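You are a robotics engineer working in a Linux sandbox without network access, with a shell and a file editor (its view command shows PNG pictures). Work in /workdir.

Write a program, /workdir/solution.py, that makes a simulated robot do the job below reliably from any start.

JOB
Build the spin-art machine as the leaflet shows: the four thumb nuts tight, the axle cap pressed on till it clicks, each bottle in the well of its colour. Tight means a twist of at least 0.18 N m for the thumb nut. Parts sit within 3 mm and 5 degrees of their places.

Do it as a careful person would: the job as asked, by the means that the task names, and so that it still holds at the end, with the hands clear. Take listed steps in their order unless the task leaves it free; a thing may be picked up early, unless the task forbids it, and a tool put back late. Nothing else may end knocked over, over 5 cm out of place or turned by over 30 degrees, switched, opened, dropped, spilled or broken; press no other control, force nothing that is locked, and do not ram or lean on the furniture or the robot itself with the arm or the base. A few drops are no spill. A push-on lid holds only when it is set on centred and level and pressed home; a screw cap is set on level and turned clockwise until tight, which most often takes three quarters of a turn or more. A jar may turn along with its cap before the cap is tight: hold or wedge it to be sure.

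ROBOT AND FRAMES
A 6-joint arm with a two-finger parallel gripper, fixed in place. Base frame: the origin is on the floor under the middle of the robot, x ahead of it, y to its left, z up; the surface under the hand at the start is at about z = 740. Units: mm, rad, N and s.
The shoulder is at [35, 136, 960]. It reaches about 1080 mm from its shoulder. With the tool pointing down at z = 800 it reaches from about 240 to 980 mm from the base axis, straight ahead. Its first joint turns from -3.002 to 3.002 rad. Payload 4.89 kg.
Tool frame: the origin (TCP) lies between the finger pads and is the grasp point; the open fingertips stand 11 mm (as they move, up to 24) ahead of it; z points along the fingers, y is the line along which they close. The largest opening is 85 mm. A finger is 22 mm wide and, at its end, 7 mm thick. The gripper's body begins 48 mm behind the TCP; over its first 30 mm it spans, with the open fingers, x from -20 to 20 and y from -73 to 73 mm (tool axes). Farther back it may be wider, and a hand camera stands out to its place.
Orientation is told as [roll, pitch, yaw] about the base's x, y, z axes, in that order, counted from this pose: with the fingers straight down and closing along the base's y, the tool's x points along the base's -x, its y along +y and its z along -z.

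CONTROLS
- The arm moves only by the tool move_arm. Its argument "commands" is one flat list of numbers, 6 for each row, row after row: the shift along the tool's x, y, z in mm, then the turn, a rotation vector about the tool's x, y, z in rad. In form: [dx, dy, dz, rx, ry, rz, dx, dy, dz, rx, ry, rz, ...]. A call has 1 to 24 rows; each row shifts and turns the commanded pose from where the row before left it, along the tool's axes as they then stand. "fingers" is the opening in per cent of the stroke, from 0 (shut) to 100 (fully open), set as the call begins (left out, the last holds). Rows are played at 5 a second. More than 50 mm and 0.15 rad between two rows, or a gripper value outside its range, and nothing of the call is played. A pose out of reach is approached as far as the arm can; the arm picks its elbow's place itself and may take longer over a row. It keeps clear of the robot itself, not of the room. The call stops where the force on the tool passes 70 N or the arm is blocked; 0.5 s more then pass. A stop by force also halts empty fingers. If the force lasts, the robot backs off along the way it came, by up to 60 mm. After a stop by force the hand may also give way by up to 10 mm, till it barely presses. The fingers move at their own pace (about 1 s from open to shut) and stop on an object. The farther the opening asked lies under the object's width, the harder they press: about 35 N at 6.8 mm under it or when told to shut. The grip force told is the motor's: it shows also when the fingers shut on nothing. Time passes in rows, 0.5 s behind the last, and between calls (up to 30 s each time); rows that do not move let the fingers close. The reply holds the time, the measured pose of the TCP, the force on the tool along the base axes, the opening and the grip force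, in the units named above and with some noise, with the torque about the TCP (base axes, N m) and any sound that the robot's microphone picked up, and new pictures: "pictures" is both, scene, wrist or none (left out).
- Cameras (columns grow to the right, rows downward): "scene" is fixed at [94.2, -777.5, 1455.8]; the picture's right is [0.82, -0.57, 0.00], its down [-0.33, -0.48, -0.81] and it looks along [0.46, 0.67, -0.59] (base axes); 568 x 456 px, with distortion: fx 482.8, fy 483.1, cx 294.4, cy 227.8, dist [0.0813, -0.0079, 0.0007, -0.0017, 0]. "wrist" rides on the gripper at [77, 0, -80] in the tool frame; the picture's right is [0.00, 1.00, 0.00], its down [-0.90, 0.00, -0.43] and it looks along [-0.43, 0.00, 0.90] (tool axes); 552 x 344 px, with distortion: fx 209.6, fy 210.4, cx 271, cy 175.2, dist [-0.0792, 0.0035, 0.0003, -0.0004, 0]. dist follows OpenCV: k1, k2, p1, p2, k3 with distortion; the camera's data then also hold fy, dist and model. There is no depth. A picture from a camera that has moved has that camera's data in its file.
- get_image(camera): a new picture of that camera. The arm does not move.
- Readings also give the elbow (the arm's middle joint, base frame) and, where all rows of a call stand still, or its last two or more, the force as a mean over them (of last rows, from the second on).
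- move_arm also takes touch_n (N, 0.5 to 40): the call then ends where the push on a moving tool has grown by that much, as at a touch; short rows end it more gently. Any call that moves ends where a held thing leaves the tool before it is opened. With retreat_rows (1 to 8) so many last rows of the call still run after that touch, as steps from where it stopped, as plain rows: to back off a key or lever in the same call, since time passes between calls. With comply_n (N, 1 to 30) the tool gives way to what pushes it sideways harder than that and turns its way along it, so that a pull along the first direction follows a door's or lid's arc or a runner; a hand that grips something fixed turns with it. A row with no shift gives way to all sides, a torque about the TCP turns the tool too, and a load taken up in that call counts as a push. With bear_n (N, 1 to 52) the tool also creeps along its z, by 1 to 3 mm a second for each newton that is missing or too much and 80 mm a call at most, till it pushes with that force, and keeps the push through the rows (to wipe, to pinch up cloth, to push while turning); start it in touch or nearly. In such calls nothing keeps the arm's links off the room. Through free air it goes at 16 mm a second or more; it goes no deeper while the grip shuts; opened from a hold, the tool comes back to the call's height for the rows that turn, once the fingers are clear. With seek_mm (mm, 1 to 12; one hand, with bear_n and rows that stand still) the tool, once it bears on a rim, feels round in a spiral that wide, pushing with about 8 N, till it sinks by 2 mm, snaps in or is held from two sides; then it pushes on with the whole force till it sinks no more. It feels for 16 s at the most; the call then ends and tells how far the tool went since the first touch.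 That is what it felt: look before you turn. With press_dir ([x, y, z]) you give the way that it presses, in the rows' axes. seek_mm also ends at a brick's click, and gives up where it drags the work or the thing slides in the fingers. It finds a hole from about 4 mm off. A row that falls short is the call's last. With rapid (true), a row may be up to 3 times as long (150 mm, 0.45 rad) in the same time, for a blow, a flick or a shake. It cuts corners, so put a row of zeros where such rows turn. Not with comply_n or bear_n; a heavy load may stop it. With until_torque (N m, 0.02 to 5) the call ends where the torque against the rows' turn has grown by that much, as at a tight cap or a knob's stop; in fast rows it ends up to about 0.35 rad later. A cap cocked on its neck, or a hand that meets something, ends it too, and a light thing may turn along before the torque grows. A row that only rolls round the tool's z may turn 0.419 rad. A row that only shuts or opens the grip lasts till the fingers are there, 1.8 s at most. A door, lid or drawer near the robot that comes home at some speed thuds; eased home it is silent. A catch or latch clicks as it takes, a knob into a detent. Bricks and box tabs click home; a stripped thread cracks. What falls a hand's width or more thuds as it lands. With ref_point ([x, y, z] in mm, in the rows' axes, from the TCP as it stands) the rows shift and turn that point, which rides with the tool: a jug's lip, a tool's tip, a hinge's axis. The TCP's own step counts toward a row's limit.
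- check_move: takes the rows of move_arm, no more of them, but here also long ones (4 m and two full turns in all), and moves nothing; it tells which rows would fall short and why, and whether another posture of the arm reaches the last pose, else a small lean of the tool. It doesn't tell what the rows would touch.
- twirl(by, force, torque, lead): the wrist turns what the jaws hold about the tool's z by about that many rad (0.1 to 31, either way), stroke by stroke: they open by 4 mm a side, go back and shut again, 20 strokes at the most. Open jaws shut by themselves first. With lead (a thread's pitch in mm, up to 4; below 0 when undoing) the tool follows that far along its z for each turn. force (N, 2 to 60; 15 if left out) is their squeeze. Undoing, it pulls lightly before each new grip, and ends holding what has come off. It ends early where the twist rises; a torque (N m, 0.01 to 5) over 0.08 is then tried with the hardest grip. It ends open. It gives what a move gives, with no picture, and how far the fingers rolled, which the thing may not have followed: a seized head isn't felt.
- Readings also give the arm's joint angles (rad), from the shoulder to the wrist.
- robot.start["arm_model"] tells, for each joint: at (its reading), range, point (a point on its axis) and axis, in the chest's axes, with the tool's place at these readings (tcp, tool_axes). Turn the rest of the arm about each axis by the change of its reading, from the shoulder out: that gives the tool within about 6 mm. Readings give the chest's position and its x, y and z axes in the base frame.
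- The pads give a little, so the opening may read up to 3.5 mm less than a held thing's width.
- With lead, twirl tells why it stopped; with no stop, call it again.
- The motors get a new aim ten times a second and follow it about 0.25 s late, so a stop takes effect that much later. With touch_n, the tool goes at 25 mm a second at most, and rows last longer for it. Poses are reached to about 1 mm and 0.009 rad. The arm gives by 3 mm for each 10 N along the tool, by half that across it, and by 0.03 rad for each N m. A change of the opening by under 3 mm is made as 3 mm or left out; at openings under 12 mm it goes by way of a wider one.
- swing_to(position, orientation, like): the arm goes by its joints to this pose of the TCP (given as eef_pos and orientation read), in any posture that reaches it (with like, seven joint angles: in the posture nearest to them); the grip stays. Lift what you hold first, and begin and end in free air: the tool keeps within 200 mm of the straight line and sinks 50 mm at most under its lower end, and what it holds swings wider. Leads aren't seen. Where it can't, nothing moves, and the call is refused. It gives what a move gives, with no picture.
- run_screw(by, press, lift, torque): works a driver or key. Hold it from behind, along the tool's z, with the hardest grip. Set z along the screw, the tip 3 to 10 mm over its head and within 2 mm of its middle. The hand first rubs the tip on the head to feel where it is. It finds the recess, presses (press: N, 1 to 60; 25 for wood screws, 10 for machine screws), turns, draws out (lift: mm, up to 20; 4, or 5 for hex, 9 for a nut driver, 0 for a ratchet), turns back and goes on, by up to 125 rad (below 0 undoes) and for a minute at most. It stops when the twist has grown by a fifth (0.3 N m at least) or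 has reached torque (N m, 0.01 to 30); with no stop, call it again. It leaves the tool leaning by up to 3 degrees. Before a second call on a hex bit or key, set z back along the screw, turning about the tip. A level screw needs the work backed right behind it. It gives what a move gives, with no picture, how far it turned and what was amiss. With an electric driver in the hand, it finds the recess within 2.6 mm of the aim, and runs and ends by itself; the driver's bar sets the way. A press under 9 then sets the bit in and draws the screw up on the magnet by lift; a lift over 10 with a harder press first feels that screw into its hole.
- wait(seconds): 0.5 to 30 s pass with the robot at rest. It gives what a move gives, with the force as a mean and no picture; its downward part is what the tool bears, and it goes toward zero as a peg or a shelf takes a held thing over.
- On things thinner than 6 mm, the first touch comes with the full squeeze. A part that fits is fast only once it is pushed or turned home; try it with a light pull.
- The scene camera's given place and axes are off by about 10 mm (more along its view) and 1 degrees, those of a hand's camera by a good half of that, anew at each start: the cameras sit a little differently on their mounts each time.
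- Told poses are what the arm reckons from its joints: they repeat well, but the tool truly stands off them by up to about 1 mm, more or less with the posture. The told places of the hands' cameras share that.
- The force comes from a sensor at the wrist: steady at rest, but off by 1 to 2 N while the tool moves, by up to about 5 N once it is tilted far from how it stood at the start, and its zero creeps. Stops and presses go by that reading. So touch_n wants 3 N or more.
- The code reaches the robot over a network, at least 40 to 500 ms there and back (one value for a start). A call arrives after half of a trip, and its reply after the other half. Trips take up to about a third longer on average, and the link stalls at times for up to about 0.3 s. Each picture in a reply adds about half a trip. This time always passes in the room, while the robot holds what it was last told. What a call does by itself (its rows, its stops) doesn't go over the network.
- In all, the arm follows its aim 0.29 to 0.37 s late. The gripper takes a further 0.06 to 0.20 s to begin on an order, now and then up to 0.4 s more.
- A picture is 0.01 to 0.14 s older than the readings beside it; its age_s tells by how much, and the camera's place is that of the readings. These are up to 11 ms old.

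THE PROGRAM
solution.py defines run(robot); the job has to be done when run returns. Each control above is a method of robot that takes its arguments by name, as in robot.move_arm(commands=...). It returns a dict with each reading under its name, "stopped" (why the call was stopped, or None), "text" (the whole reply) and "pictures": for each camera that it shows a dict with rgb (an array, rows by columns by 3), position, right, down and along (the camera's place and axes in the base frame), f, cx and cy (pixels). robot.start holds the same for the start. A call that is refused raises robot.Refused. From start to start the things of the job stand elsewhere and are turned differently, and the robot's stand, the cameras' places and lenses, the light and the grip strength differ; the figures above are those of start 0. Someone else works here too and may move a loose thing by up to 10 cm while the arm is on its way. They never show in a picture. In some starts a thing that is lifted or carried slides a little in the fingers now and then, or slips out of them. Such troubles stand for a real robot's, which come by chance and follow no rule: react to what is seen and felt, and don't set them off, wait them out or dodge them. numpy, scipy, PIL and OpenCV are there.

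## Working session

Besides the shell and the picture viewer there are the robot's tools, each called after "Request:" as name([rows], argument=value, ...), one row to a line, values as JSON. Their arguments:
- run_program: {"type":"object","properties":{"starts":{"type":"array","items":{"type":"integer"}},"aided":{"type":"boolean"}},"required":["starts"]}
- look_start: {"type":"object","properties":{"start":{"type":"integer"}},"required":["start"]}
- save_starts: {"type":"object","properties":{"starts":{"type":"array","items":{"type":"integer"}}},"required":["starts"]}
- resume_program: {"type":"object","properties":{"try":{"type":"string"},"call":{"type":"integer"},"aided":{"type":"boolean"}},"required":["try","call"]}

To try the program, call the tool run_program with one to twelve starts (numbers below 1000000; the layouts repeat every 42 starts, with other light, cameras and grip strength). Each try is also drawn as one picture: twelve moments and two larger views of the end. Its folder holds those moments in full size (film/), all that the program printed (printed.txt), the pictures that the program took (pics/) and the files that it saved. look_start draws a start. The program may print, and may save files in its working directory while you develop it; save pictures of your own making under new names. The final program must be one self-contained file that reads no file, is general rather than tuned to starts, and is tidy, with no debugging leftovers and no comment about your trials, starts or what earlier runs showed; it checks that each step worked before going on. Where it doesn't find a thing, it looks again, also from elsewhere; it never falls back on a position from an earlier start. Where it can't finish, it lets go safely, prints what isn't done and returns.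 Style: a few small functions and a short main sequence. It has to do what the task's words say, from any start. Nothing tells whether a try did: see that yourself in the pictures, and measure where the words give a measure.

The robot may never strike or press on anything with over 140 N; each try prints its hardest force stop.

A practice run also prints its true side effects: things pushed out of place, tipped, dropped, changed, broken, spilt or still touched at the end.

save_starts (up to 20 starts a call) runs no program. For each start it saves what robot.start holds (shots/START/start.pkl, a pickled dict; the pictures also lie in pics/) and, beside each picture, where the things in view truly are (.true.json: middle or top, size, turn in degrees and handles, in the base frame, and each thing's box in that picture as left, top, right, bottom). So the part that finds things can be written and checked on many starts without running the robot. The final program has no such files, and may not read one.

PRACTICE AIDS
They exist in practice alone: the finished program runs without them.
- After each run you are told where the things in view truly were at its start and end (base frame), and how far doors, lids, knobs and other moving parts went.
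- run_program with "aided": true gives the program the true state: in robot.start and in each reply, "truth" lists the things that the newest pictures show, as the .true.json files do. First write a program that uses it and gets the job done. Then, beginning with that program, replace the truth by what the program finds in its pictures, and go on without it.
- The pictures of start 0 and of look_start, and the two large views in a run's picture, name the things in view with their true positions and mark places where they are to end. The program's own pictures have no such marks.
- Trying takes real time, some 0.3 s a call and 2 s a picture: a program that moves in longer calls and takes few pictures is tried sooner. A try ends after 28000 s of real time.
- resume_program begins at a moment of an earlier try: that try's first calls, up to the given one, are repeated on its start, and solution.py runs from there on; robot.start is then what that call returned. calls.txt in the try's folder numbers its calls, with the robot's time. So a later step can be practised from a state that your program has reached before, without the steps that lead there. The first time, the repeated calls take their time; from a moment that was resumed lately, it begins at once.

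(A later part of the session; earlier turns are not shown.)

```bash
cd /workdir; ls; ls src exp runs; wc -l src/*.py; cat b.sh; cat src/p1.py
```

```text
__pycache__
b.sh
dv.py
exp
fx.pkl
lib0.py
o1.py
o10.py
o2.py
o3.py
o4.py
o5.py
o6.py
o7.py
o8.py
o9.py
pics
runs
shots
solution.py
src
start0
t1.py
t2.py
t3.py
t4.py
t5.py
t6.py
tools.py
v
vis0.py
exp:
e1.py
e2.py
e3.py
e4.py
e5.py
e6.py

runs:
002_start1
005_start0
006_start0
007_start0
008_start0
008_start1
008_start10
008_start11
008_start2
008_start3
008_start4
008_start5
008_start6
008_start7
008_start8
008_start9
009_start0
009_start11
009_start8
010_start0
011_start0

src:
dev.py
p1.py
p2.py
p3.py
p4.py
p5.py
   18 src/dev.py
  198 src/p1.py
  286 src/p2.py
   81 src/p3.py
  116 src/p4.py
  266 src/p5.py
  965 total
#!/bin/bash
cd /workdir; cat src/p[0-9].py src/dev.py $1 > solution.py; python -m py_compile solution.py
"""Builds the spin-art machine of the leaflet. Lengths are in mm, angles in rad."""
from collections import namedtuple

import cv2
import numpy as np
from scipy.optimize import least_squares
from scipy.spatial.transform import Rotation

PI = np.pi
TABLE = 740.0
CELL = 2.0
CORNER = np.array([150.0, -800.0])
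GRID = (550, 900)

# ---------------------------------------------------------------- the kit

# Ranges of redness, blueness, brightness and brightness less twice the redness. They are logarithms,
# counted from the table top nearby.
ANY = (-9, 9)
COLOURS = {
    'table': ((-.15, .15), (-.17, .15), (-.8, .7), ANY),
    'wood': ((.42, .95), (-.5, -.02), (-.8, .9), ANY),
    'green': ((-3, -.17), (-3, .02), (-2, 1), ANY),
    'red': ((.95, 4), (-.05, 1), (-3, .4), ANY),
    'yellow': ((.3, .85), (-4, -.45), (-.7, 1.5), ANY),
    'brass': ((.36, .8), (-1.5, -.36), (-1.1, .7), ANY),
    'orange': ((.58, 2), (-2, -.08), (-1.5, .5), ANY),
    'purple': ((.12, 1.1), (.4, 3), (-3, .2), ANY),
    'blue': ((-2, .12), (.45, 3), (-2, .5), ANY),
    'black': ((-.12, .55), (-.12, .42), (-4, -.1), (-9, -.62)),
    'pale': ((.15, .5), (-.04, .36), (-.3, 2), ANY),
}

# A part is a stack of upright tubes. teeth: 6 for a hexagon, more for a gear, -6 for a hexagonal bore.
Tube = namedtuple('Tube', 'r bore low top teeth phase x y', defaults=(0, 0, 0, 0))
# A ring of points on a part that show a colour or, with shows=False, do not.
Mark = namedtuple('Mark', 'colour r z shows x y', defaults=(True, 0, 0))
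# period: the turn after which it looks the same (0 if round); tip: height of the fingertips in a grip;
# grips: (x, y, turn of the hand, width) in the part's frame.
Kind = namedtuple('Kind', 'tubes marks period tip grips')

AROUND = np.arange(36) * PI / 18
AXLE, MIDDLE, SPINDLE = (61, 0), (-2.5, 0), (-60, 0)
STUDS = [(123, 63), (-123, -63), (123, -63), (-123, 63)]
PURPLE_WELL, ORANGE_WELL = (21, -59.5), (21, 59.5)
PLATE = (140, 80)
BOARD_TOP = 28
BOARD = ([Tube(11, 0, 0, 9.5, 0, 0, *AXLE), Tube(4, 0, 9.5, 71, 0, 0, *AXLE),
          Tube(4, 0, 0, 28.5, 0, 0, *MIDDLE), Tube(4, 0, 0, 24.5, 0, 0, *SPINDLE)]
         + [Tube(3, 0, 0, 48, 0, 0, *stud) for stud in STUDS])


def centre_grips(width, turns=AROUND):
    return [(0, 0, turn, width) for turn in turns]


def bottle(colour):
    return Kind([Tube(13.5, 0, .8, 45), Tube(8.2, 0, 53.5, 64), Tube(2.5, 0, 65, 80)],
                [Mark(colour, 11, 44), Mark(colour, 7, 0), Mark('pale', 2, 60), Mark(colour, 24, 25, False)],
                0, 30, centre_grips(27))


KINDS = {
    'double gear': Kind(
        [Tube(41.7, 0, 0, 8, 26), Tube(20.8, 0, 8, 18, 12), Tube(8.6, 4.3, 18, 30)],
        [Mark('green', 30, 8), Mark('green', 12, 18), Mark('green', 52, 4, False)],
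        PI, 20, centre_grips(17.2)),
    'spindle gear': Kind(
        [Tube(20.8, 0, 0, 8, 12, PI / 12), Tube(7.9, 0, 8, 48), Tube(4.8, 0, 48, 57, 6)],
        [Mark('red', 13, 8), Mark('red', 2, 44), Mark('red', 29, 4, False)],
        PI / 3, 26, centre_grips(16)),
    'crank gear': Kind(
        [Tube(47.7, 0, 0, 8, 30, PI / 30), Tube(10.9, 0, 8, 35), Tube(8, 4.2, 35, 51, 6)],
        [Mark('yellow', 37, 8), Mark('yellow', 22, 8), Mark('yellow', 57, 4, False)],
        PI / 3, 16, centre_grips(21.8)),
    'spacer': Kind(
        [Tube(8.8, 3.4, 0, 32)],
        [Mark('black', 4, 3), Mark('black', 4, 29), Mark('black', 20, 16, False)],
        0, 12, centre_grips(17.6)),
    'cover': Kind(
        [Tube(17, 14.2, 4, 20, 0, 0, *PURPLE_WELL), Tube(17, 14.2, 4, 20, 0, 0, *ORANGE_WELL),
         Tube(17, 11.8, 4, 13.3, 0, 0, *AXLE), Tube(14.8, 8.6, 4, 15, 0, 0, *SPINDLE)],
        [Mark('purple', 15.5, 14, True, *PURPLE_WELL), Mark('orange', 15.5, 14, True, *ORANGE_WELL),
         Mark('pale', 14.4, 12, True, *AXLE), Mark('pale', 11.7, 13, True, *SPINDLE)],
        2 * PI, 5.5, [(*ring, turn, width) for ring, width in ((AXLE, 34), (SPINDLE, 29.6))
                      for turn in (PI / 2, -PI / 2)]),
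    'thumb nut': Kind(
        [Tube(13, 3.2, 5, 13)],
        [Mark('brass', 9, 12), Mark('brass', 21, 8, False)],
        0, 4, centre_grips(26)),
    'splash guard': Kind(
        [Tube(68, 65.3, 39.9, 40), Tube(18.2, 16, 3, 10)],
        [Mark('blue', 36, 4), Mark('blue', 60, 34), Mark('blue', 84, 30, False)],
        0, 4.5, centre_grips(36.5)),
    'turntable': Kind(
        [Tube(46, 43, 1, 20), Tube(31.5, 29, 11.4, 11.5), Tube(29, 5.3, 8.4, 8.5, -6)],
        [Mark('pale', 18, 8), Mark('pale', 41, 18), Mark('pale', 57, 12, False)],
        PI / 3, 10, [(-44.5 * side * np.sin(turn), 44.5 * side * np.cos(turn), turn, 3.5)
                     for turn in AROUND for side in (1, -1)]),
    'canvas': Kind(
        [Tube(28, 0, 0, 16)],
        [Mark('pale', 22, 16), Mark('pale', 3, 16), Mark('pale', 38, 10, False)],
        0, 5.5, centre_grips(56)),
    'crank': Kind(
        [Tube(15, 8.1, 3, 14.5, -6), Tube(8, 0, 16, 39, 0, 0, 35.7)],
        [Mark('red', 12, 13), Mark('wood', 3, 35, True, 35.7), Mark('red', 24, 8, False)],
        2 * PI, 4, centre_grips(30, (0, PI))),
    'axle cap': Kind(
        [Tube(8.8, 0, 0, 13)],
        [Mark('black', 5, 7), Mark('black', 17, 8, False)],
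        0, 4, centre_grips(17.6)),
    'purple bottle': bottle('purple'),
    'orange bottle': bottle('orange'),
}

# The leaflet's steps: a part, its place on the board, and over the board's top the height of its foot
# when seated and when it first meets what it goes on.
Step = namedtuple('Step', 'name place seat entry')
STEPS = [Step(*step) for step in (
    ('double gear', MIDDLE, 0, 29), ('spindle gear', SPINDLE, 0, 25), ('crank gear', AXLE, 9.5, 71),
    *(('spacer', stud, 0, 48) for stud in STUDS), ('cover', (0, 0), 32, 71),
    *(('thumb nut', stud, 36, 48) for stud in STUDS),
    ('splash guard', SPINDLE, 36, 58), ('turntable', SPINDLE, 48, 76), ('canvas', SPINDLE, 56, 68),
    ('crank', AXLE, 45.5, 71), ('axle cap', AXLE, 61, 71),
    ('purple bottle', PURPLE_WELL, 36, 52), ('orange bottle', ORANGE_WELL, 36, 52))]


# ---------------------------------------------------------------- geometry

def frame(x=0.0, y=0.0, z=0.0, turn=(0, 0, 0)):
    """A pose as a 4 x 4 matrix; turn is a rotation vector or an angle about z."""
    pose = np.eye(4)
    pose[:3, :3] = Rotation.from_rotvec((0, 0, turn) if np.isscalar(turn) else turn).as_matrix()
    pose[:3, 3] = x, y, z
    return pose


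def carry(pose, points):
    return np.asarray(points, float) @ pose[:3, :3].T + pose[:3, 3]


def heading(pose):
    return np.arctan2(pose[1, 0], pose[0, 0])


def wrap(angle, period=2 * PI):
    return (angle + period / 2) % period - period / 2


def apart(a, b):
    """The level distance between two poses."""
    return np.hypot(*(a - b)[:2, 3])


def ring(r, angles, z, x=0.0, y=0.0):
    return np.stack([x + r * np.cos(angles), y + r * np.sin(angles), np.full(len(angles), z)], 1)


def radii(tube, angles):
    """The outer and inner radius of a tube in these directions."""
    outer, inner = np.full(np.shape(angles), tube.r), np.full(np.shape(angles), tube.bore)
    if tube.teeth:
        off = np.abs(wrap(angles - tube.phase, 2 * PI / abs(tube.teeth)))
        if tube.teeth > 6:
            outer = outer - np.interp(off * tube.teeth / (2 * PI), [.09, .2, .33], [0, 2.8, 6.3])
        elif tube.teeth > 0:
            outer = outer / np.cos(off)
        else:
            inner = inner / np.cos(off)
    return outer, inner


def finger_length(width):
    """How far the fingertips stand ahead of the TCP."""
    return np.sqrt(57 ** 2 - (width / 2 - 6) ** 2) - 32.7


def finger_boxes(width):
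    """Opposite corners of the boxes that make up both fingers, in the tool's frame."""
    half, tip = width / 2, finger_length(width)
    boxes = [((-11, half, tip - 37), (11, half + 7.5, tip)),
             ((-7, half, tip - 37), (7, half + 13, tip - 11)),
             ((-14, half, tip - 58), (14, half + 24, tip - 37)),
             ((-20, half, -78), (20, min(half + 45, 73), tip - 44))]
    return [np.array(box) * (1, side, 1) for box in boxes for side in (1, -1)]


def box_points(box, step):
    axes = [np.linspace(a, b, int(abs(b - a) / step) + 2) for a, b in zip(*box)]
    return np.stack(np.meshgrid(*axes), -1).reshape(-1, 3)


def tool_pose(reply):
    pose = frame(*reply['eef_pos'])
    pose[:3, :3] = Rotation.from_euler('xyz', reply['orientation']).as_matrix() * (-1, 1, -1)
    return pose
```

```bash
cd /workdir; cat src/p2.py
```

```text
# ---------------------------------------------------------------- seeing

class View:
    """A wrist picture with its camera. trim corrects the camera's told place (mm) and axes (0.01 rad)."""

    def __init__(self, reply, trim):
        self.picture = picture = reply['pictures']['wrist']
        self.rgb = cv2.GaussianBlur(picture['rgb'].astype(np.float32), (0, 0), 0.7)
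        self.lens = np.array([[picture['f'], 0, picture['cx']], [0, picture['fy'], picture['cy']], [0, 0, 1]])
        self.dist = np.array(picture['dist'], float)
        self.told = Rotation.from_matrix([picture['right'], picture['down'], picture['along']]).as_matrix()
        self.tool, self.width = tool_pose(reply), reply['width']
        self.tint = self.against_table()
        self.maps = {}
        self.correct(trim)
        self.mask_fingers()

    def correct(self, trim):
        self.eye = self.picture['position'] + trim[:3] @ self.told
        self.axes = Rotation.from_rotvec(trim[3:6] / 100).as_matrix() @ self.told
        return self

    def mask_fingers(self):
        self.free = np.zeros(self.rgb.shape[:2], np.uint8)
        self.free[4:-4, 4:-4] = 1
        for box in finger_boxes(self.width):
            corners = self.project(carry(self.tool, box_points(box, 100)))
            cv2.fillConvexPoly(self.free, cv2.convexHull(np.int32(corners.round())), 0)
        self.free = cv2.erode(self.free, np.ones((7, 7)))

    def against_table(self):
        red, green, blue = np.log(self.rgb + 6).transpose(2, 0, 1)
        tint = np.dstack([red - green, blue - green, green])
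        table = (tint[..., 0] < -.12) & (tint[..., 1] < .05) & (green > np.log(45))
        usual = np.median(tint[table], 0) if table.sum() > 500 else np.array([-.32, -.23, 4.7])
        weight = np.float32((np.abs(tint - usual)[..., :2] < (.14, .12)).all(2) & table)
        near = cv2.GaussianBlur(np.dstack([tint * weight[..., None], weight]), (0, 0), 14)
        tint -= (near[..., :3] + usual * 1e-3) / (near[..., 3:] + 1e-3)
        return np.dstack([tint, tint[..., 2] - 2 * tint[..., 0]])

    def colour(self, name):
        """How well each pixel has this colour, from 0 to 1."""
        if name not in self.maps:
            low, high = np.transpose(COLOURS[name])
            inside = np.minimum(self.tint - low, high - self.tint) / (.1, .1, .3, .3)
            self.maps[name] = np.float32(np.clip(inside.min(2) + .5, 0, 1))
        return self.maps[name]

    def project(self, points):
        seen = (points - self.eye) @ self.axes.T
        x, y = np.moveaxis(seen[..., :2] / np.maximum(seen[..., 2:], 1), -1, 0)
        k1, k2, p1, p2, k3 = self.dist
        rr = np.minimum(x * x + y * y, 4.5)
        gain = 1 + rr * (k1 + rr * (k2 + rr * k3))
        bent = np.stack([x * gain + 2 * p1 * x * y + p2 * (rr + 2 * x * x),
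                         y * gain + 2 * p2 * x * y + p1 * (rr + 2 * y * y)], -1)
        return bent * np.diag(self.lens)[:2] + self.lens[:2, 2]

    def on_plane(self, mask, z):
        """Where the pixels of a mask lie, if they are at height z."""
        pixels = np.argwhere(mask & (self.free > 0))[:, None, ::-1].astype(float)
        if not len(pixels):
            return np.zeros((0, 2))
        flat = cv2.undistortPointsIter(pixels, self.lens, self.dist, None, None, (3, 30, 1e-3))[:, 0]
        rays = np.c_[flat, np.ones(len(flat))] @ self.axes
        rays = rays[rays[:, 2] < -.3]
        return self.eye[:2] + rays[:, :2] * (z - self.eye[2]) / rays[:, 2:]

    def read(self, image, pixels):
        """The nearest pixels' values; those outside the picture read as its rim."""
        u, v = np.moveaxis(np.clip(pixels + .5, 0, np.array(image.shape[1::-1]) - 1).astype(int), -1, 0)
        return image[v, u]

    def across(self, points, tangents, reach):
        """Colour profiles across the edges through these points, in steps of half a pixel."""
        pixels = self.project(points)
        along = self.project(points + .2 * tangents) - pixels
        normals = along[:, ::-1] * (1, -1) / (np.linalg.norm(along, axis=1)[:, None] + 1e-9)
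        lines = pixels[:, None] + normals[:, None] * np.arange(-reach, reach + .1, .5)[:, None]
        profiles = cv2.remap(self.rgb, np.float32(lines), None, cv2.INTER_LINEAR)
        return pixels, normals, profiles, self.read(self.free, lines).all(1)


def peaks(steps):
    """For each row of half-pixel samples, the offset of its peak from the middle, and its height."""
    best = steps[:, 1:-1].argmax(1)
    before, peak, after = (steps[np.arange(len(steps)), best + k] for k in range(3))
    shift = np.clip(.5 * (before - after) / np.minimum(before - 2 * peak + after, -1e-6), -1, 1)
    return .5 * (best + 1 + shift - (steps.shape[1] - 1) / 2), peak * (peak >= np.maximum(before, after))


def outline(tubes, eye):
    """Points and tangents of the edges that an eye sees, all in the part's frame."""
    points, tangents = [], []
    for tube in tubes:
        count = 14 * tube.teeth if tube.teeth > 6 else 6 * int(max(6, tube.r * .7))
        angles = np.arange(count) * 2 * PI / count + .01
        for side, z in [(0, tube.top), (0, tube.low), (1, tube.top)][:3 if tube.bore else 2]:
            here, onward = (ring(radii(tube, a)[side], a, z, tube.x, tube.y) for a in (angles, angles + 1e-3))
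            points.append(here)
            tangents.append(onward - here)
        dx, dy = eye[0] - tube.x, eye[1] - tube.y
        if tube.teeth == 6:
            flanks = tube.phase + AROUND[3::6]
        elif tube.teeth <= 0 and np.hypot(dx, dy) > tube.r:
            flanks = np.arctan2(dy, dx) + np.arccos(tube.r / np.hypot(dx, dy)) * np.array([-1, 1])
        else:
            continue
        for z in np.arange(tube.low + 1, tube.top - .9, 1.2):
            points.append(ring(radii(tube, flanks)[0], flanks, z, tube.x, tube.y))
            tangents.append([(0, 0, 1)] * len(flanks))
    points, tangents = np.vstack(points), np.vstack(tangents)
    sight = (eye - points) / np.linalg.norm(eye - points, axis=1)[:, None]
    x, y, z = (points + sight * np.r_[.7:10:.7, 10:90:2][:, None, None]).T
    shown = np.ones(len(points), bool)
    for tube in tubes:
        outer, inner = radii(tube, np.arctan2(y - tube.y, x - tube.x))
        r = np.hypot(x - tube.x, y - tube.y)
        shown &= ~((r < outer - .15) & (r > inner + .15) & (z > tube.low) & (z < tube.top)).any(1)
    return points[shown], tangents[shown] / np.linalg.norm(tangents[shown], axis=1)[:, None]


def edges(view, tubes, pose, reach):
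    """Outline points with the nearest picture edge of each: its pixel, its normal and its strength."""
    points, tangents = outline(tubes, carry(np.linalg.inv(pose), view.eye))
    pixels, normals, profiles, free = view.across(carry(pose, points), tangents @ pose[:3, :3].T, reach + 1)
    shades = np.sqrt(profiles + 4)
    offsets, strength = peaks(np.linalg.norm(shades[:, 2:] - shades[:, :-2], axis=2))
    return points[free], (pixels + normals * offsets[:, None])[free], normals[free], strength[free]


def fit(views, tubes, pose, slack, reaches=(4, 2.5, 1.5, 1.5), pivot=None):
    """Moves a pose onto the edges in the pictures. slack: how far it is likely to shift and to turn about
    the pivot, along the hand's level axes. Gives the pose and the share of its outline that is on an edge."""
    axes = frame(*(pose[:3, 3] if pivot is None else pivot), heading(views[-1].tool))
    local = np.linalg.inv(axes) @ pose

    def moved(change):
        return axes @ frame(*(change * slack)[:3], (change * slack)[3:]) @ local

    def misses(change):
        return np.concatenate([((view.project(carry(moved(change), points)) - pixels) * normals).sum(1)
                               for view, (points, pixels, normals, _) in zip(views, found)])

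    change = np.zeros(6)
    for reach in reaches:
        found = [edges(view, tubes, moved(change), reach) for view in views]
        strength = np.concatenate([entry[3] for entry in found])
        if len(strength) < 15:
            return pose, 0.0
        for _ in range(3):
            miss = misses(change)
            slope = np.stack([misses(change + step) - miss for step in np.eye(6) * .01]) * 100
            weight = np.clip(strength / .7, 0, 1) / (1 + (3 * miss / reach) ** 2) * 300 / len(miss)
            change -= np.linalg.solve(slope * weight @ slope.T + np.eye(6), slope * weight @ miss + change)
    return moved(change), np.mean((np.abs(misses(change)) < .8) & (strength > .25))


def best_turn(views, kind, pose):
    """Turns a toothed or hexagonal part to where its outline meets the strongest edges."""
    def strength(turned):
        return sum(np.sqrt(edges(view, kind.tubes, turned, .5)[3]).sum() for view in views)

    if not 0 < kind.period < 2 * PI:
        return pose
    pitch = 2 * PI / max(kind.tubes[0].teeth, 6)
    pose = max((pose @ frame(turn=turn) for turn in np.arange(12) * pitch / 12), key=strength)
    pose = fit(views, kind.tubes, pose, (1, 1, 0, 0, 0, .05), (1.5, 1.5))[0]
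    DEBUG[:] = [strength(pose @ frame(turn=turn)) for turn in np.arange(0, kind.period - .01, pitch)]
    return max((pose @ frame(turn=turn) for turn in np.arange(0, kind.period - .01, pitch)), key=strength)


DEBUG = []


def likeness(kind, views, places):
    """How well the part's marks show at each of these places (x, y, z, turn), from 0 to 1."""
    cos, sin = np.cos(places[:, 3:]), np.sin(places[:, 3:])
    scores = []
    for mark in kind.marks:
        x, y, z = ring(mark.r, AROUND[::3], mark.z, mark.x, mark.y).T
        points = np.stack([x * cos - y * sin, x * sin + y * cos, z + 0 * cos], -1) + places[:, None, :3]
        total, weights = 0, 1e-3
        for view in views:
            pixels = view.project(points)
            weight = view.read(view.free, pixels) * (300 / np.linalg.norm(points - view.eye, axis=2)) ** 2
            shown = view.read(view.colour(mark.colour), pixels)
            total = total + (weight * (shown if mark.shows else 1 - shown)).sum(1)
            weights = weights + weight.sum(1)
        scores.append(total / weights)
    return np.prod(scores, 0) ** (1 / len(scores))


def spot(kind, views, z, allowed):
    """Likely poses of a part that stands at height z, each with its likeness, the best first."""
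    mark = kind.marks[0]
    seen = np.vstack([view.on_plane(view.colour(mark.colour) > .5, z + mark.z) for view in views])
    seen = np.unique((seen / 3).round(), axis=0) * 3
    if mark.r > 5:
        seen = (seen[:, None] + ring(mark.r, AROUND[::3], 0)[:, :2]).reshape(-1, 2)
        seen, votes = np.unique((seen / 3).round(), axis=0, return_counts=True)
        seen = seen[votes >= 6] * 3
    seen = seen[allowed(seen)]
    turns = np.arange(90) * PI / 45 if kind.period == 2 * PI else [0]
    places = np.vstack([np.c_[seen - frame(turn=turn)[:2, :2] @ (mark.x, mark.y),
                              np.tile((z, turn), (len(seen), 1))] for turn in turns])
    for count in range(1, len(kind.marks) + 1):
        scores = likeness(kind._replace(marks=kind.marks[:count]), views, places)
        places, scores = places[scores > .25], scores[scores > .25]
    found = []
    while len(places):
        best = scores.argmax()
        near = np.hypot(*(places - places[best])[:, :2].T) < 1.8 * kind.tubes[0].r
        level = near & (scores > .95 * scores[best])
        found.append((frame(*places[level, :3].mean(0), places[best, 3]), scores[best]))
        places, scores = places[~near], scores[~near]
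    return found


def sightings(kind, views, z, allowed, most):
    """Poses of up to so many parts of a kind, each with a score from its colours and edges, the best first."""
    found = []
    for pose, score in spot(kind, views, z, allowed)[:most + 3]:
        nearest = sorted((view for view in views if view.read(view.free, view.project(pose[:3, 3]))),
                         key=lambda view: np.linalg.norm(view.eye - pose[:3, 3]))[:3]
        slack = (2, 2, 0, 0, 0, .05 * (kind.period == 2 * PI))
        fits = [fit([view], kind.tubes, pose, slack, (2.5, 1.5)) for view in nearest]
        if fits and score > .6:
            found.append((fits[0][0], score + np.mean([share for _, share in fits])))
    return sorted(found, key=lambda entry: -entry[1])


def rough_board(view):
    """The pose of the board's top, from the largest patch of wood in the picture."""
    wood = cv2.morphologyEx(np.uint8(view.colour('wood') > .5), cv2.MORPH_OPEN, np.ones((7, 7)))
    count, labels, stats, _ = cv2.connectedComponentsWithStats(wood)
    if count < 2:
        return None
    patch = view.on_plane(labels == 1 + stats[1:, 4].argmax(), TABLE + BOARD_TOP)
    if len(patch) < 500:
        return None
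    middle, size, degrees = cv2.minAreaRect(np.float32(patch))
    if np.abs(np.sort(size) - np.sort(PLATE) * 2).max() > 45:
        return None
    return frame(*middle, TABLE + BOARD_TOP, np.radians(degrees) + (size[1] > size[0]) * PI / 2)


def board_edges(view, board, reach):
    """Points on the rim of the board's top where wood meets table in the picture, with pixels and normals."""
    corners = np.array([(1, 1, 0), (-1, 1, 0), (-1, -1, 0), (1, -1, 0)]) * (*PLATE, 0)
    sides = list(zip(corners, np.roll(corners, 1, 0)))
    points = np.vstack([np.linspace(a, b, 50)[2:-2] for a, b in sides])
    tangents = np.repeat([np.sign(b - a) for a, b in sides], 46, 0)
    outward = np.cross((0, 0, 1), tangents)
    pixels, normals, profiles, free = view.across(carry(board, points), tangents @ board[:3, :3].T, reach + 4)
    flipped = ((view.project(carry(board, points + outward)) - pixels) * normals).sum(1) < 0
    assert not flipped[free].any()
    red, green, blue = profiles.transpose(2, 0, 1)
    warmth = (red - green) / (red + green + 10)
    inner, outer = warmth[:, :-16], warmth[:, 16:]
    meets = (inner > .01) & (inner < .25) & (outer < np.minimum(inner - .06, 0)) & (blue < green + 4)[:, 16:]
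    offsets, strength = peaks(((red - green)[:, 6:-10] - (red - green)[:, 10:-6]) * meets)
    sharp = ((carry(np.linalg.inv(board), view.eye) - points) * outward).sum(1) < -2
    good = free & sharp & (strength > 0)
    return points[good], (pixels + normals * offsets[:, None])[good], normals[good]


def fit_board(views, board, trim, calibrate=False):
    """Fits the board's pose to its rim in the pictures and, if asked, the camera's trim as well.
    Gives both, and how many rim points agree."""
    def unpack(x):
        return board @ frame(x[0], x[1], 0, x[2] / 100), x[4:] if calibrate else trim

    def misses(x):
        pose, tried = unpack(x)
        return np.concatenate([((view.correct(tried).project(carry(pose, points)) - pixels) * normals).sum(1)
                               for view, (points, pixels, normals) in zip(views, rims)]) + x[3]

    x = np.r_[np.zeros(4), trim][:10 if calibrate else 4]
    for reach in (20, 10, 4, 2.5):
        rims = [board_edges(view.correct(unpack(x)[1]), unpack(x)[0], reach) for view in views]
        x = least_squares(lambda y: np.r_[misses(y), .02 * y, .5 * y[3]], x,
                          loss='soft_l1', f_scale=max(.3, reach / 10)).x
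    return *unpack(x), np.sum(np.abs(misses(x)) < .8)
```

```bash
cd /workdir; cat src/p3.py src/p4.py
```

```text
# ---------------------------------------------------------------- the bench

class Part:
    def __init__(self, name, pose):
        self.name, self.kind, self.pose = name, KINDS[name], pose


def cells(points):
    """The indices of the map cells under these points."""
    index = np.clip(((points[..., :2] - CORNER) / CELL + .5).astype(int), 0, np.array(GRID) - 1)
    return index[..., 0], index[..., 1]


def cell_points(z):
    x, y = np.indices(GRID) * CELL + CORNER[:, None, None]
    return np.stack([x, y, np.full(GRID, z)], -1)


def disc(radius):
    return cv2.getStructuringElement(cv2.MORPH_ELLIPSE, (2 * int(radius / CELL) + 1,) * 2)


def pile(heights, pose, tubes, plate=None):
    """Raises a height map to the tops of these tubes and, if given, of a plate of that thickness."""
    shapes = [(ring(tube.r + .5, AROUND, tube.top, tube.x, tube.y)) for tube in tubes]
    if plate is not None:
        shapes.append(box_points(((-PLATE[0], -PLATE[1], plate), (*PLATE, plate)), 999))
    for shape in shapes:
        points = carry(pose, shape)
        rim = cv2.convexHull(np.int32(np.stack(cells(points)[::-1], 1)))
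        inside = cv2.fillConvexPoly(np.zeros(GRID, np.uint8), rim, 1) > 0
        heights[inside] = np.maximum(heights[inside], points[:, 2].max())
    return heights


class Bench:
    """What is known to stand where: the board, the loose and the mounted parts, and all else."""

    def __init__(self, board):
        self.board, self.loose, self.mounted = board, [], []
        self.others = np.zeros(GRID, np.float32)

    @property
    def table(self):
        return self.board[2, 3] - BOARD_TOP

    def heights(self, without=None, others=True):
        """A map of the heights of all that stands on the table; bare table reads 0."""
        heights = pile(self.others * others, self.board, BOARD, 0)
        for part in self.loose + self.mounted:
            if part is not without:
                pile(heights, part.pose, part.kind.tubes, 4 if part.name == 'cover' else None)
        return heights

    def survey(self, views, wanted):
        """Finds the wanted parts (a list of names), and maps the walls, the leaflet and other things."""
        points = cell_points(TABLE)
        bare = np.max([view.read(view.colour('table') * view.free, view.project(points)) for view in views], 0)
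        bare = cv2.morphologyEx(np.uint8(bare > .5), cv2.MORPH_OPEN, disc(6))
        _, labels, stats, _ = cv2.connectedComponentsWithStats(cv2.dilate(bare, disc(10)))
        bare[labels != 1 + stats[1:, 4].argmax()] = 0
        top = cv2.fillConvexPoly(np.zeros(GRID, np.uint8), cv2.convexHull(cv2.findNonZero(bare)), 1)
        near_bare = cv2.dilate(bare, disc(75)) & top > 0
        self.loose = []
        for name in sorted(set(wanted), key=lambda name: (name != 'cover', -KINDS[name].tubes[0].r, name[0] == 'a')):
            taken = self.heights(others=False) > 0
            found = sightings(KINDS[name], views, self.table, lambda xy: (near_bare & ~taken)[cells(xy)],
                              wanted.count(name))
            self.loose += [Part(name, pose) for pose, score in found[:wanted.count(name)] if score > 1.1]
        known = cv2.dilate(np.uint8(self.heights(others=False) > 0), disc(12))
        self.map_others(bare, cv2.morphologyEx(top & (1 - bare) & (1 - known), cv2.MORPH_OPEN, disc(6)))

    def map_others(self, bare, things):
        """Small things count as low, wide ones as slopes like the leaflet, the table's far sides as walls."""
        wide = cv2.dilate(cv2.morphologyEx(things, cv2.MORPH_OPEN, disc(40)), disc(20)) & things
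        depth = np.cumsum(wide, 0) * CELL
        self.others = np.float32(things * (TABLE + 16) + np.minimum(2 * depth, 250) * wide)
        rows, columns = np.nonzero(bare)
        self.others[rows.max() + 4:] = self.others[:, columns.max() + 4:] = TABLE + 500


# ---------------------------------------------------------------- the arm

SHOULDER = np.array([60.0, 0.0, 960.0])
CRUISE = TABLE + 215
MARGINS = {0: 1000, 2: 100, 4: 20, 6: 5, 9: 1, 13: .2}


def hand(x, y, z, yaw=0.0, lean=0.0, roll=0.0):
    """A pose of the tool; it points down, or with a lean toward its yaw."""
    return tool_pose({'eef_pos': (x, y, z), 'orientation': (roll, -lean, yaw)})


def raised(pose, rise):
    return frame(z=rise) @ pose


def posture(pose):
    """For a pose of the tool: the first joint's angle, the forearm's end and the last joint's angle."""
    wrist = carry(pose, (0, 0, -242)) - SHOULDER
    swing = np.arctan2(wrist[1], wrist[0]) - np.arcsin(134 / max(np.hypot(*wrist[:2]), 134))
    side = np.array([-np.sin(swing), np.cos(swing), 0])
    outward = np.cross(pose[:3, 2], side)
    outward /= np.linalg.norm(outward)
    forearm = SHOULDER + wrist - 134 * side - 100 * outward
    return swing, forearm, np.arctan2(outward @ pose[:3, 1], -outward @ pose[:3, 0])


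def stretch(pose):
    """The distance from the shoulder to the forearm's end; 817 with a straight elbow."""
    return np.linalg.norm(posture(pose)[1] - SHOULDER)


def within_reach(pose, most=808):
    return 250 < stretch(pose) < most and abs(posture(pose)[2]) < 2.93


def drawn_in(pose, most=806):
    """The pose, shifted toward the robot as far as the arm's reach asks."""
    while stretch(pose) > most:
        swing = posture(pose)[0]
        pose = frame(-2 * np.cos(swing), -2 * np.sin(swing)) @ pose
    return pose


def stance(pose):
    """The arguments of hand() for a pose, with the yaw counted on from the arm's own direction."""
    roll, pitch, yaw = Rotation.from_matrix(pose[:3, :3] * (-1, 1, -1)).as_euler('xyz')
    swing = posture(pose)[0]
    return np.r_[pose[:3, 3], swing + wrap(yaw - swing), -pitch, roll]


class Room:
    """Rates poses of the hand by how near it comes to the things in a height map."""

    def __init__(self, heights, width):
        self.levels = np.stack([cv2.dilate(heights, disc(margin)) + margin for margin in MARGINS], -1)
        fingers = [box_points(box, 4 if box[1][2] > -5 else 9) for box in finger_boxes(width)]
        camera, body = ((35, -24, -115), (108, 24, -68)), ((-42, -42, -290), (42, 42, -78))
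        self.hand = np.vstack(fingers + [box_points(camera, 12), box_points(body, 14)])
        self.body = sum(map(len, fingers))
        self.forearm = box_points(((-250, -50, -55), (50, 190, -55)), 16)

    def cost(self, pose):
        swing, forearm, _ = posture(pose)
        points = np.vstack([carry(pose, self.hand), carry(frame(*forearm, swing), self.forearm)])
        touching = (self.levels[cells(points)] > points[:, 2:]).sum(0)
        return np.sqrt(touching) @ list(MARGINS.values()) + 1e5 * (points[self.body:, 2].min() < TABLE + 10)


class Arm:
    def __init__(self, robot):
        self.robot, self.trim = robot, np.zeros(6)
        self.note(robot.start)
        self.aim = self.pose

    def note(self, reply):
        self.reply, self.pose, self.width = reply, tool_pose(reply), reply['width']
        self.aim = self.pose
        return reply

    def rows(self, goals, step):
        rows, here = [], self.aim
        for goal in goals:
            start, end = stance(here), stance(goal)
            count = int(max(np.linalg.norm((end - start)[:3]) / step, np.abs(end - start)[3:].sum() / .13)) + 1
            for between in np.linspace(start, end, count + 1)[1:]:
                there = hand(*between)
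                change = np.linalg.inv(here) @ there
                rows.append([*change[:3, 3], *Rotation.from_matrix(change[:3, :3]).as_rotvec()])
                here = there
        return rows

    def move(self, *goals, step=40, rest=0, opening=None, **options):
        """Goes through the poses in straight lines and rests for so many rows. Tells what stopped it, if anything."""
        rows = self.rows(goals, step) + [[0] * 6] * rest
        if opening is not None:
            options['fingers'] = float(np.clip(opening / .85, 0, 100))
        for first in range(0, len(rows), 24):
            commands = [float(value) for row in rows[first:first + 24] for value in row]
            if self.note(self.robot.move_arm(commands=commands, **options))['stopped']:
                return self.reply['stopped']
        return None

    def settle(self, goal, point=(0, 0, 0)):
        """Nudges the tool until it, and a point that rides with it, stand as the goal has them."""
        points = [(0, 0, 0), point]
        for _ in range(5):
            self.move(goal, step=20)
            if np.abs(carry(self.pose, points) - carry(goal, points))[:, :2].max() < .3:
                return

    def look(self):
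        self.move(rest=1, pictures='wrist')
        return View(self.reply, self.trim)
```

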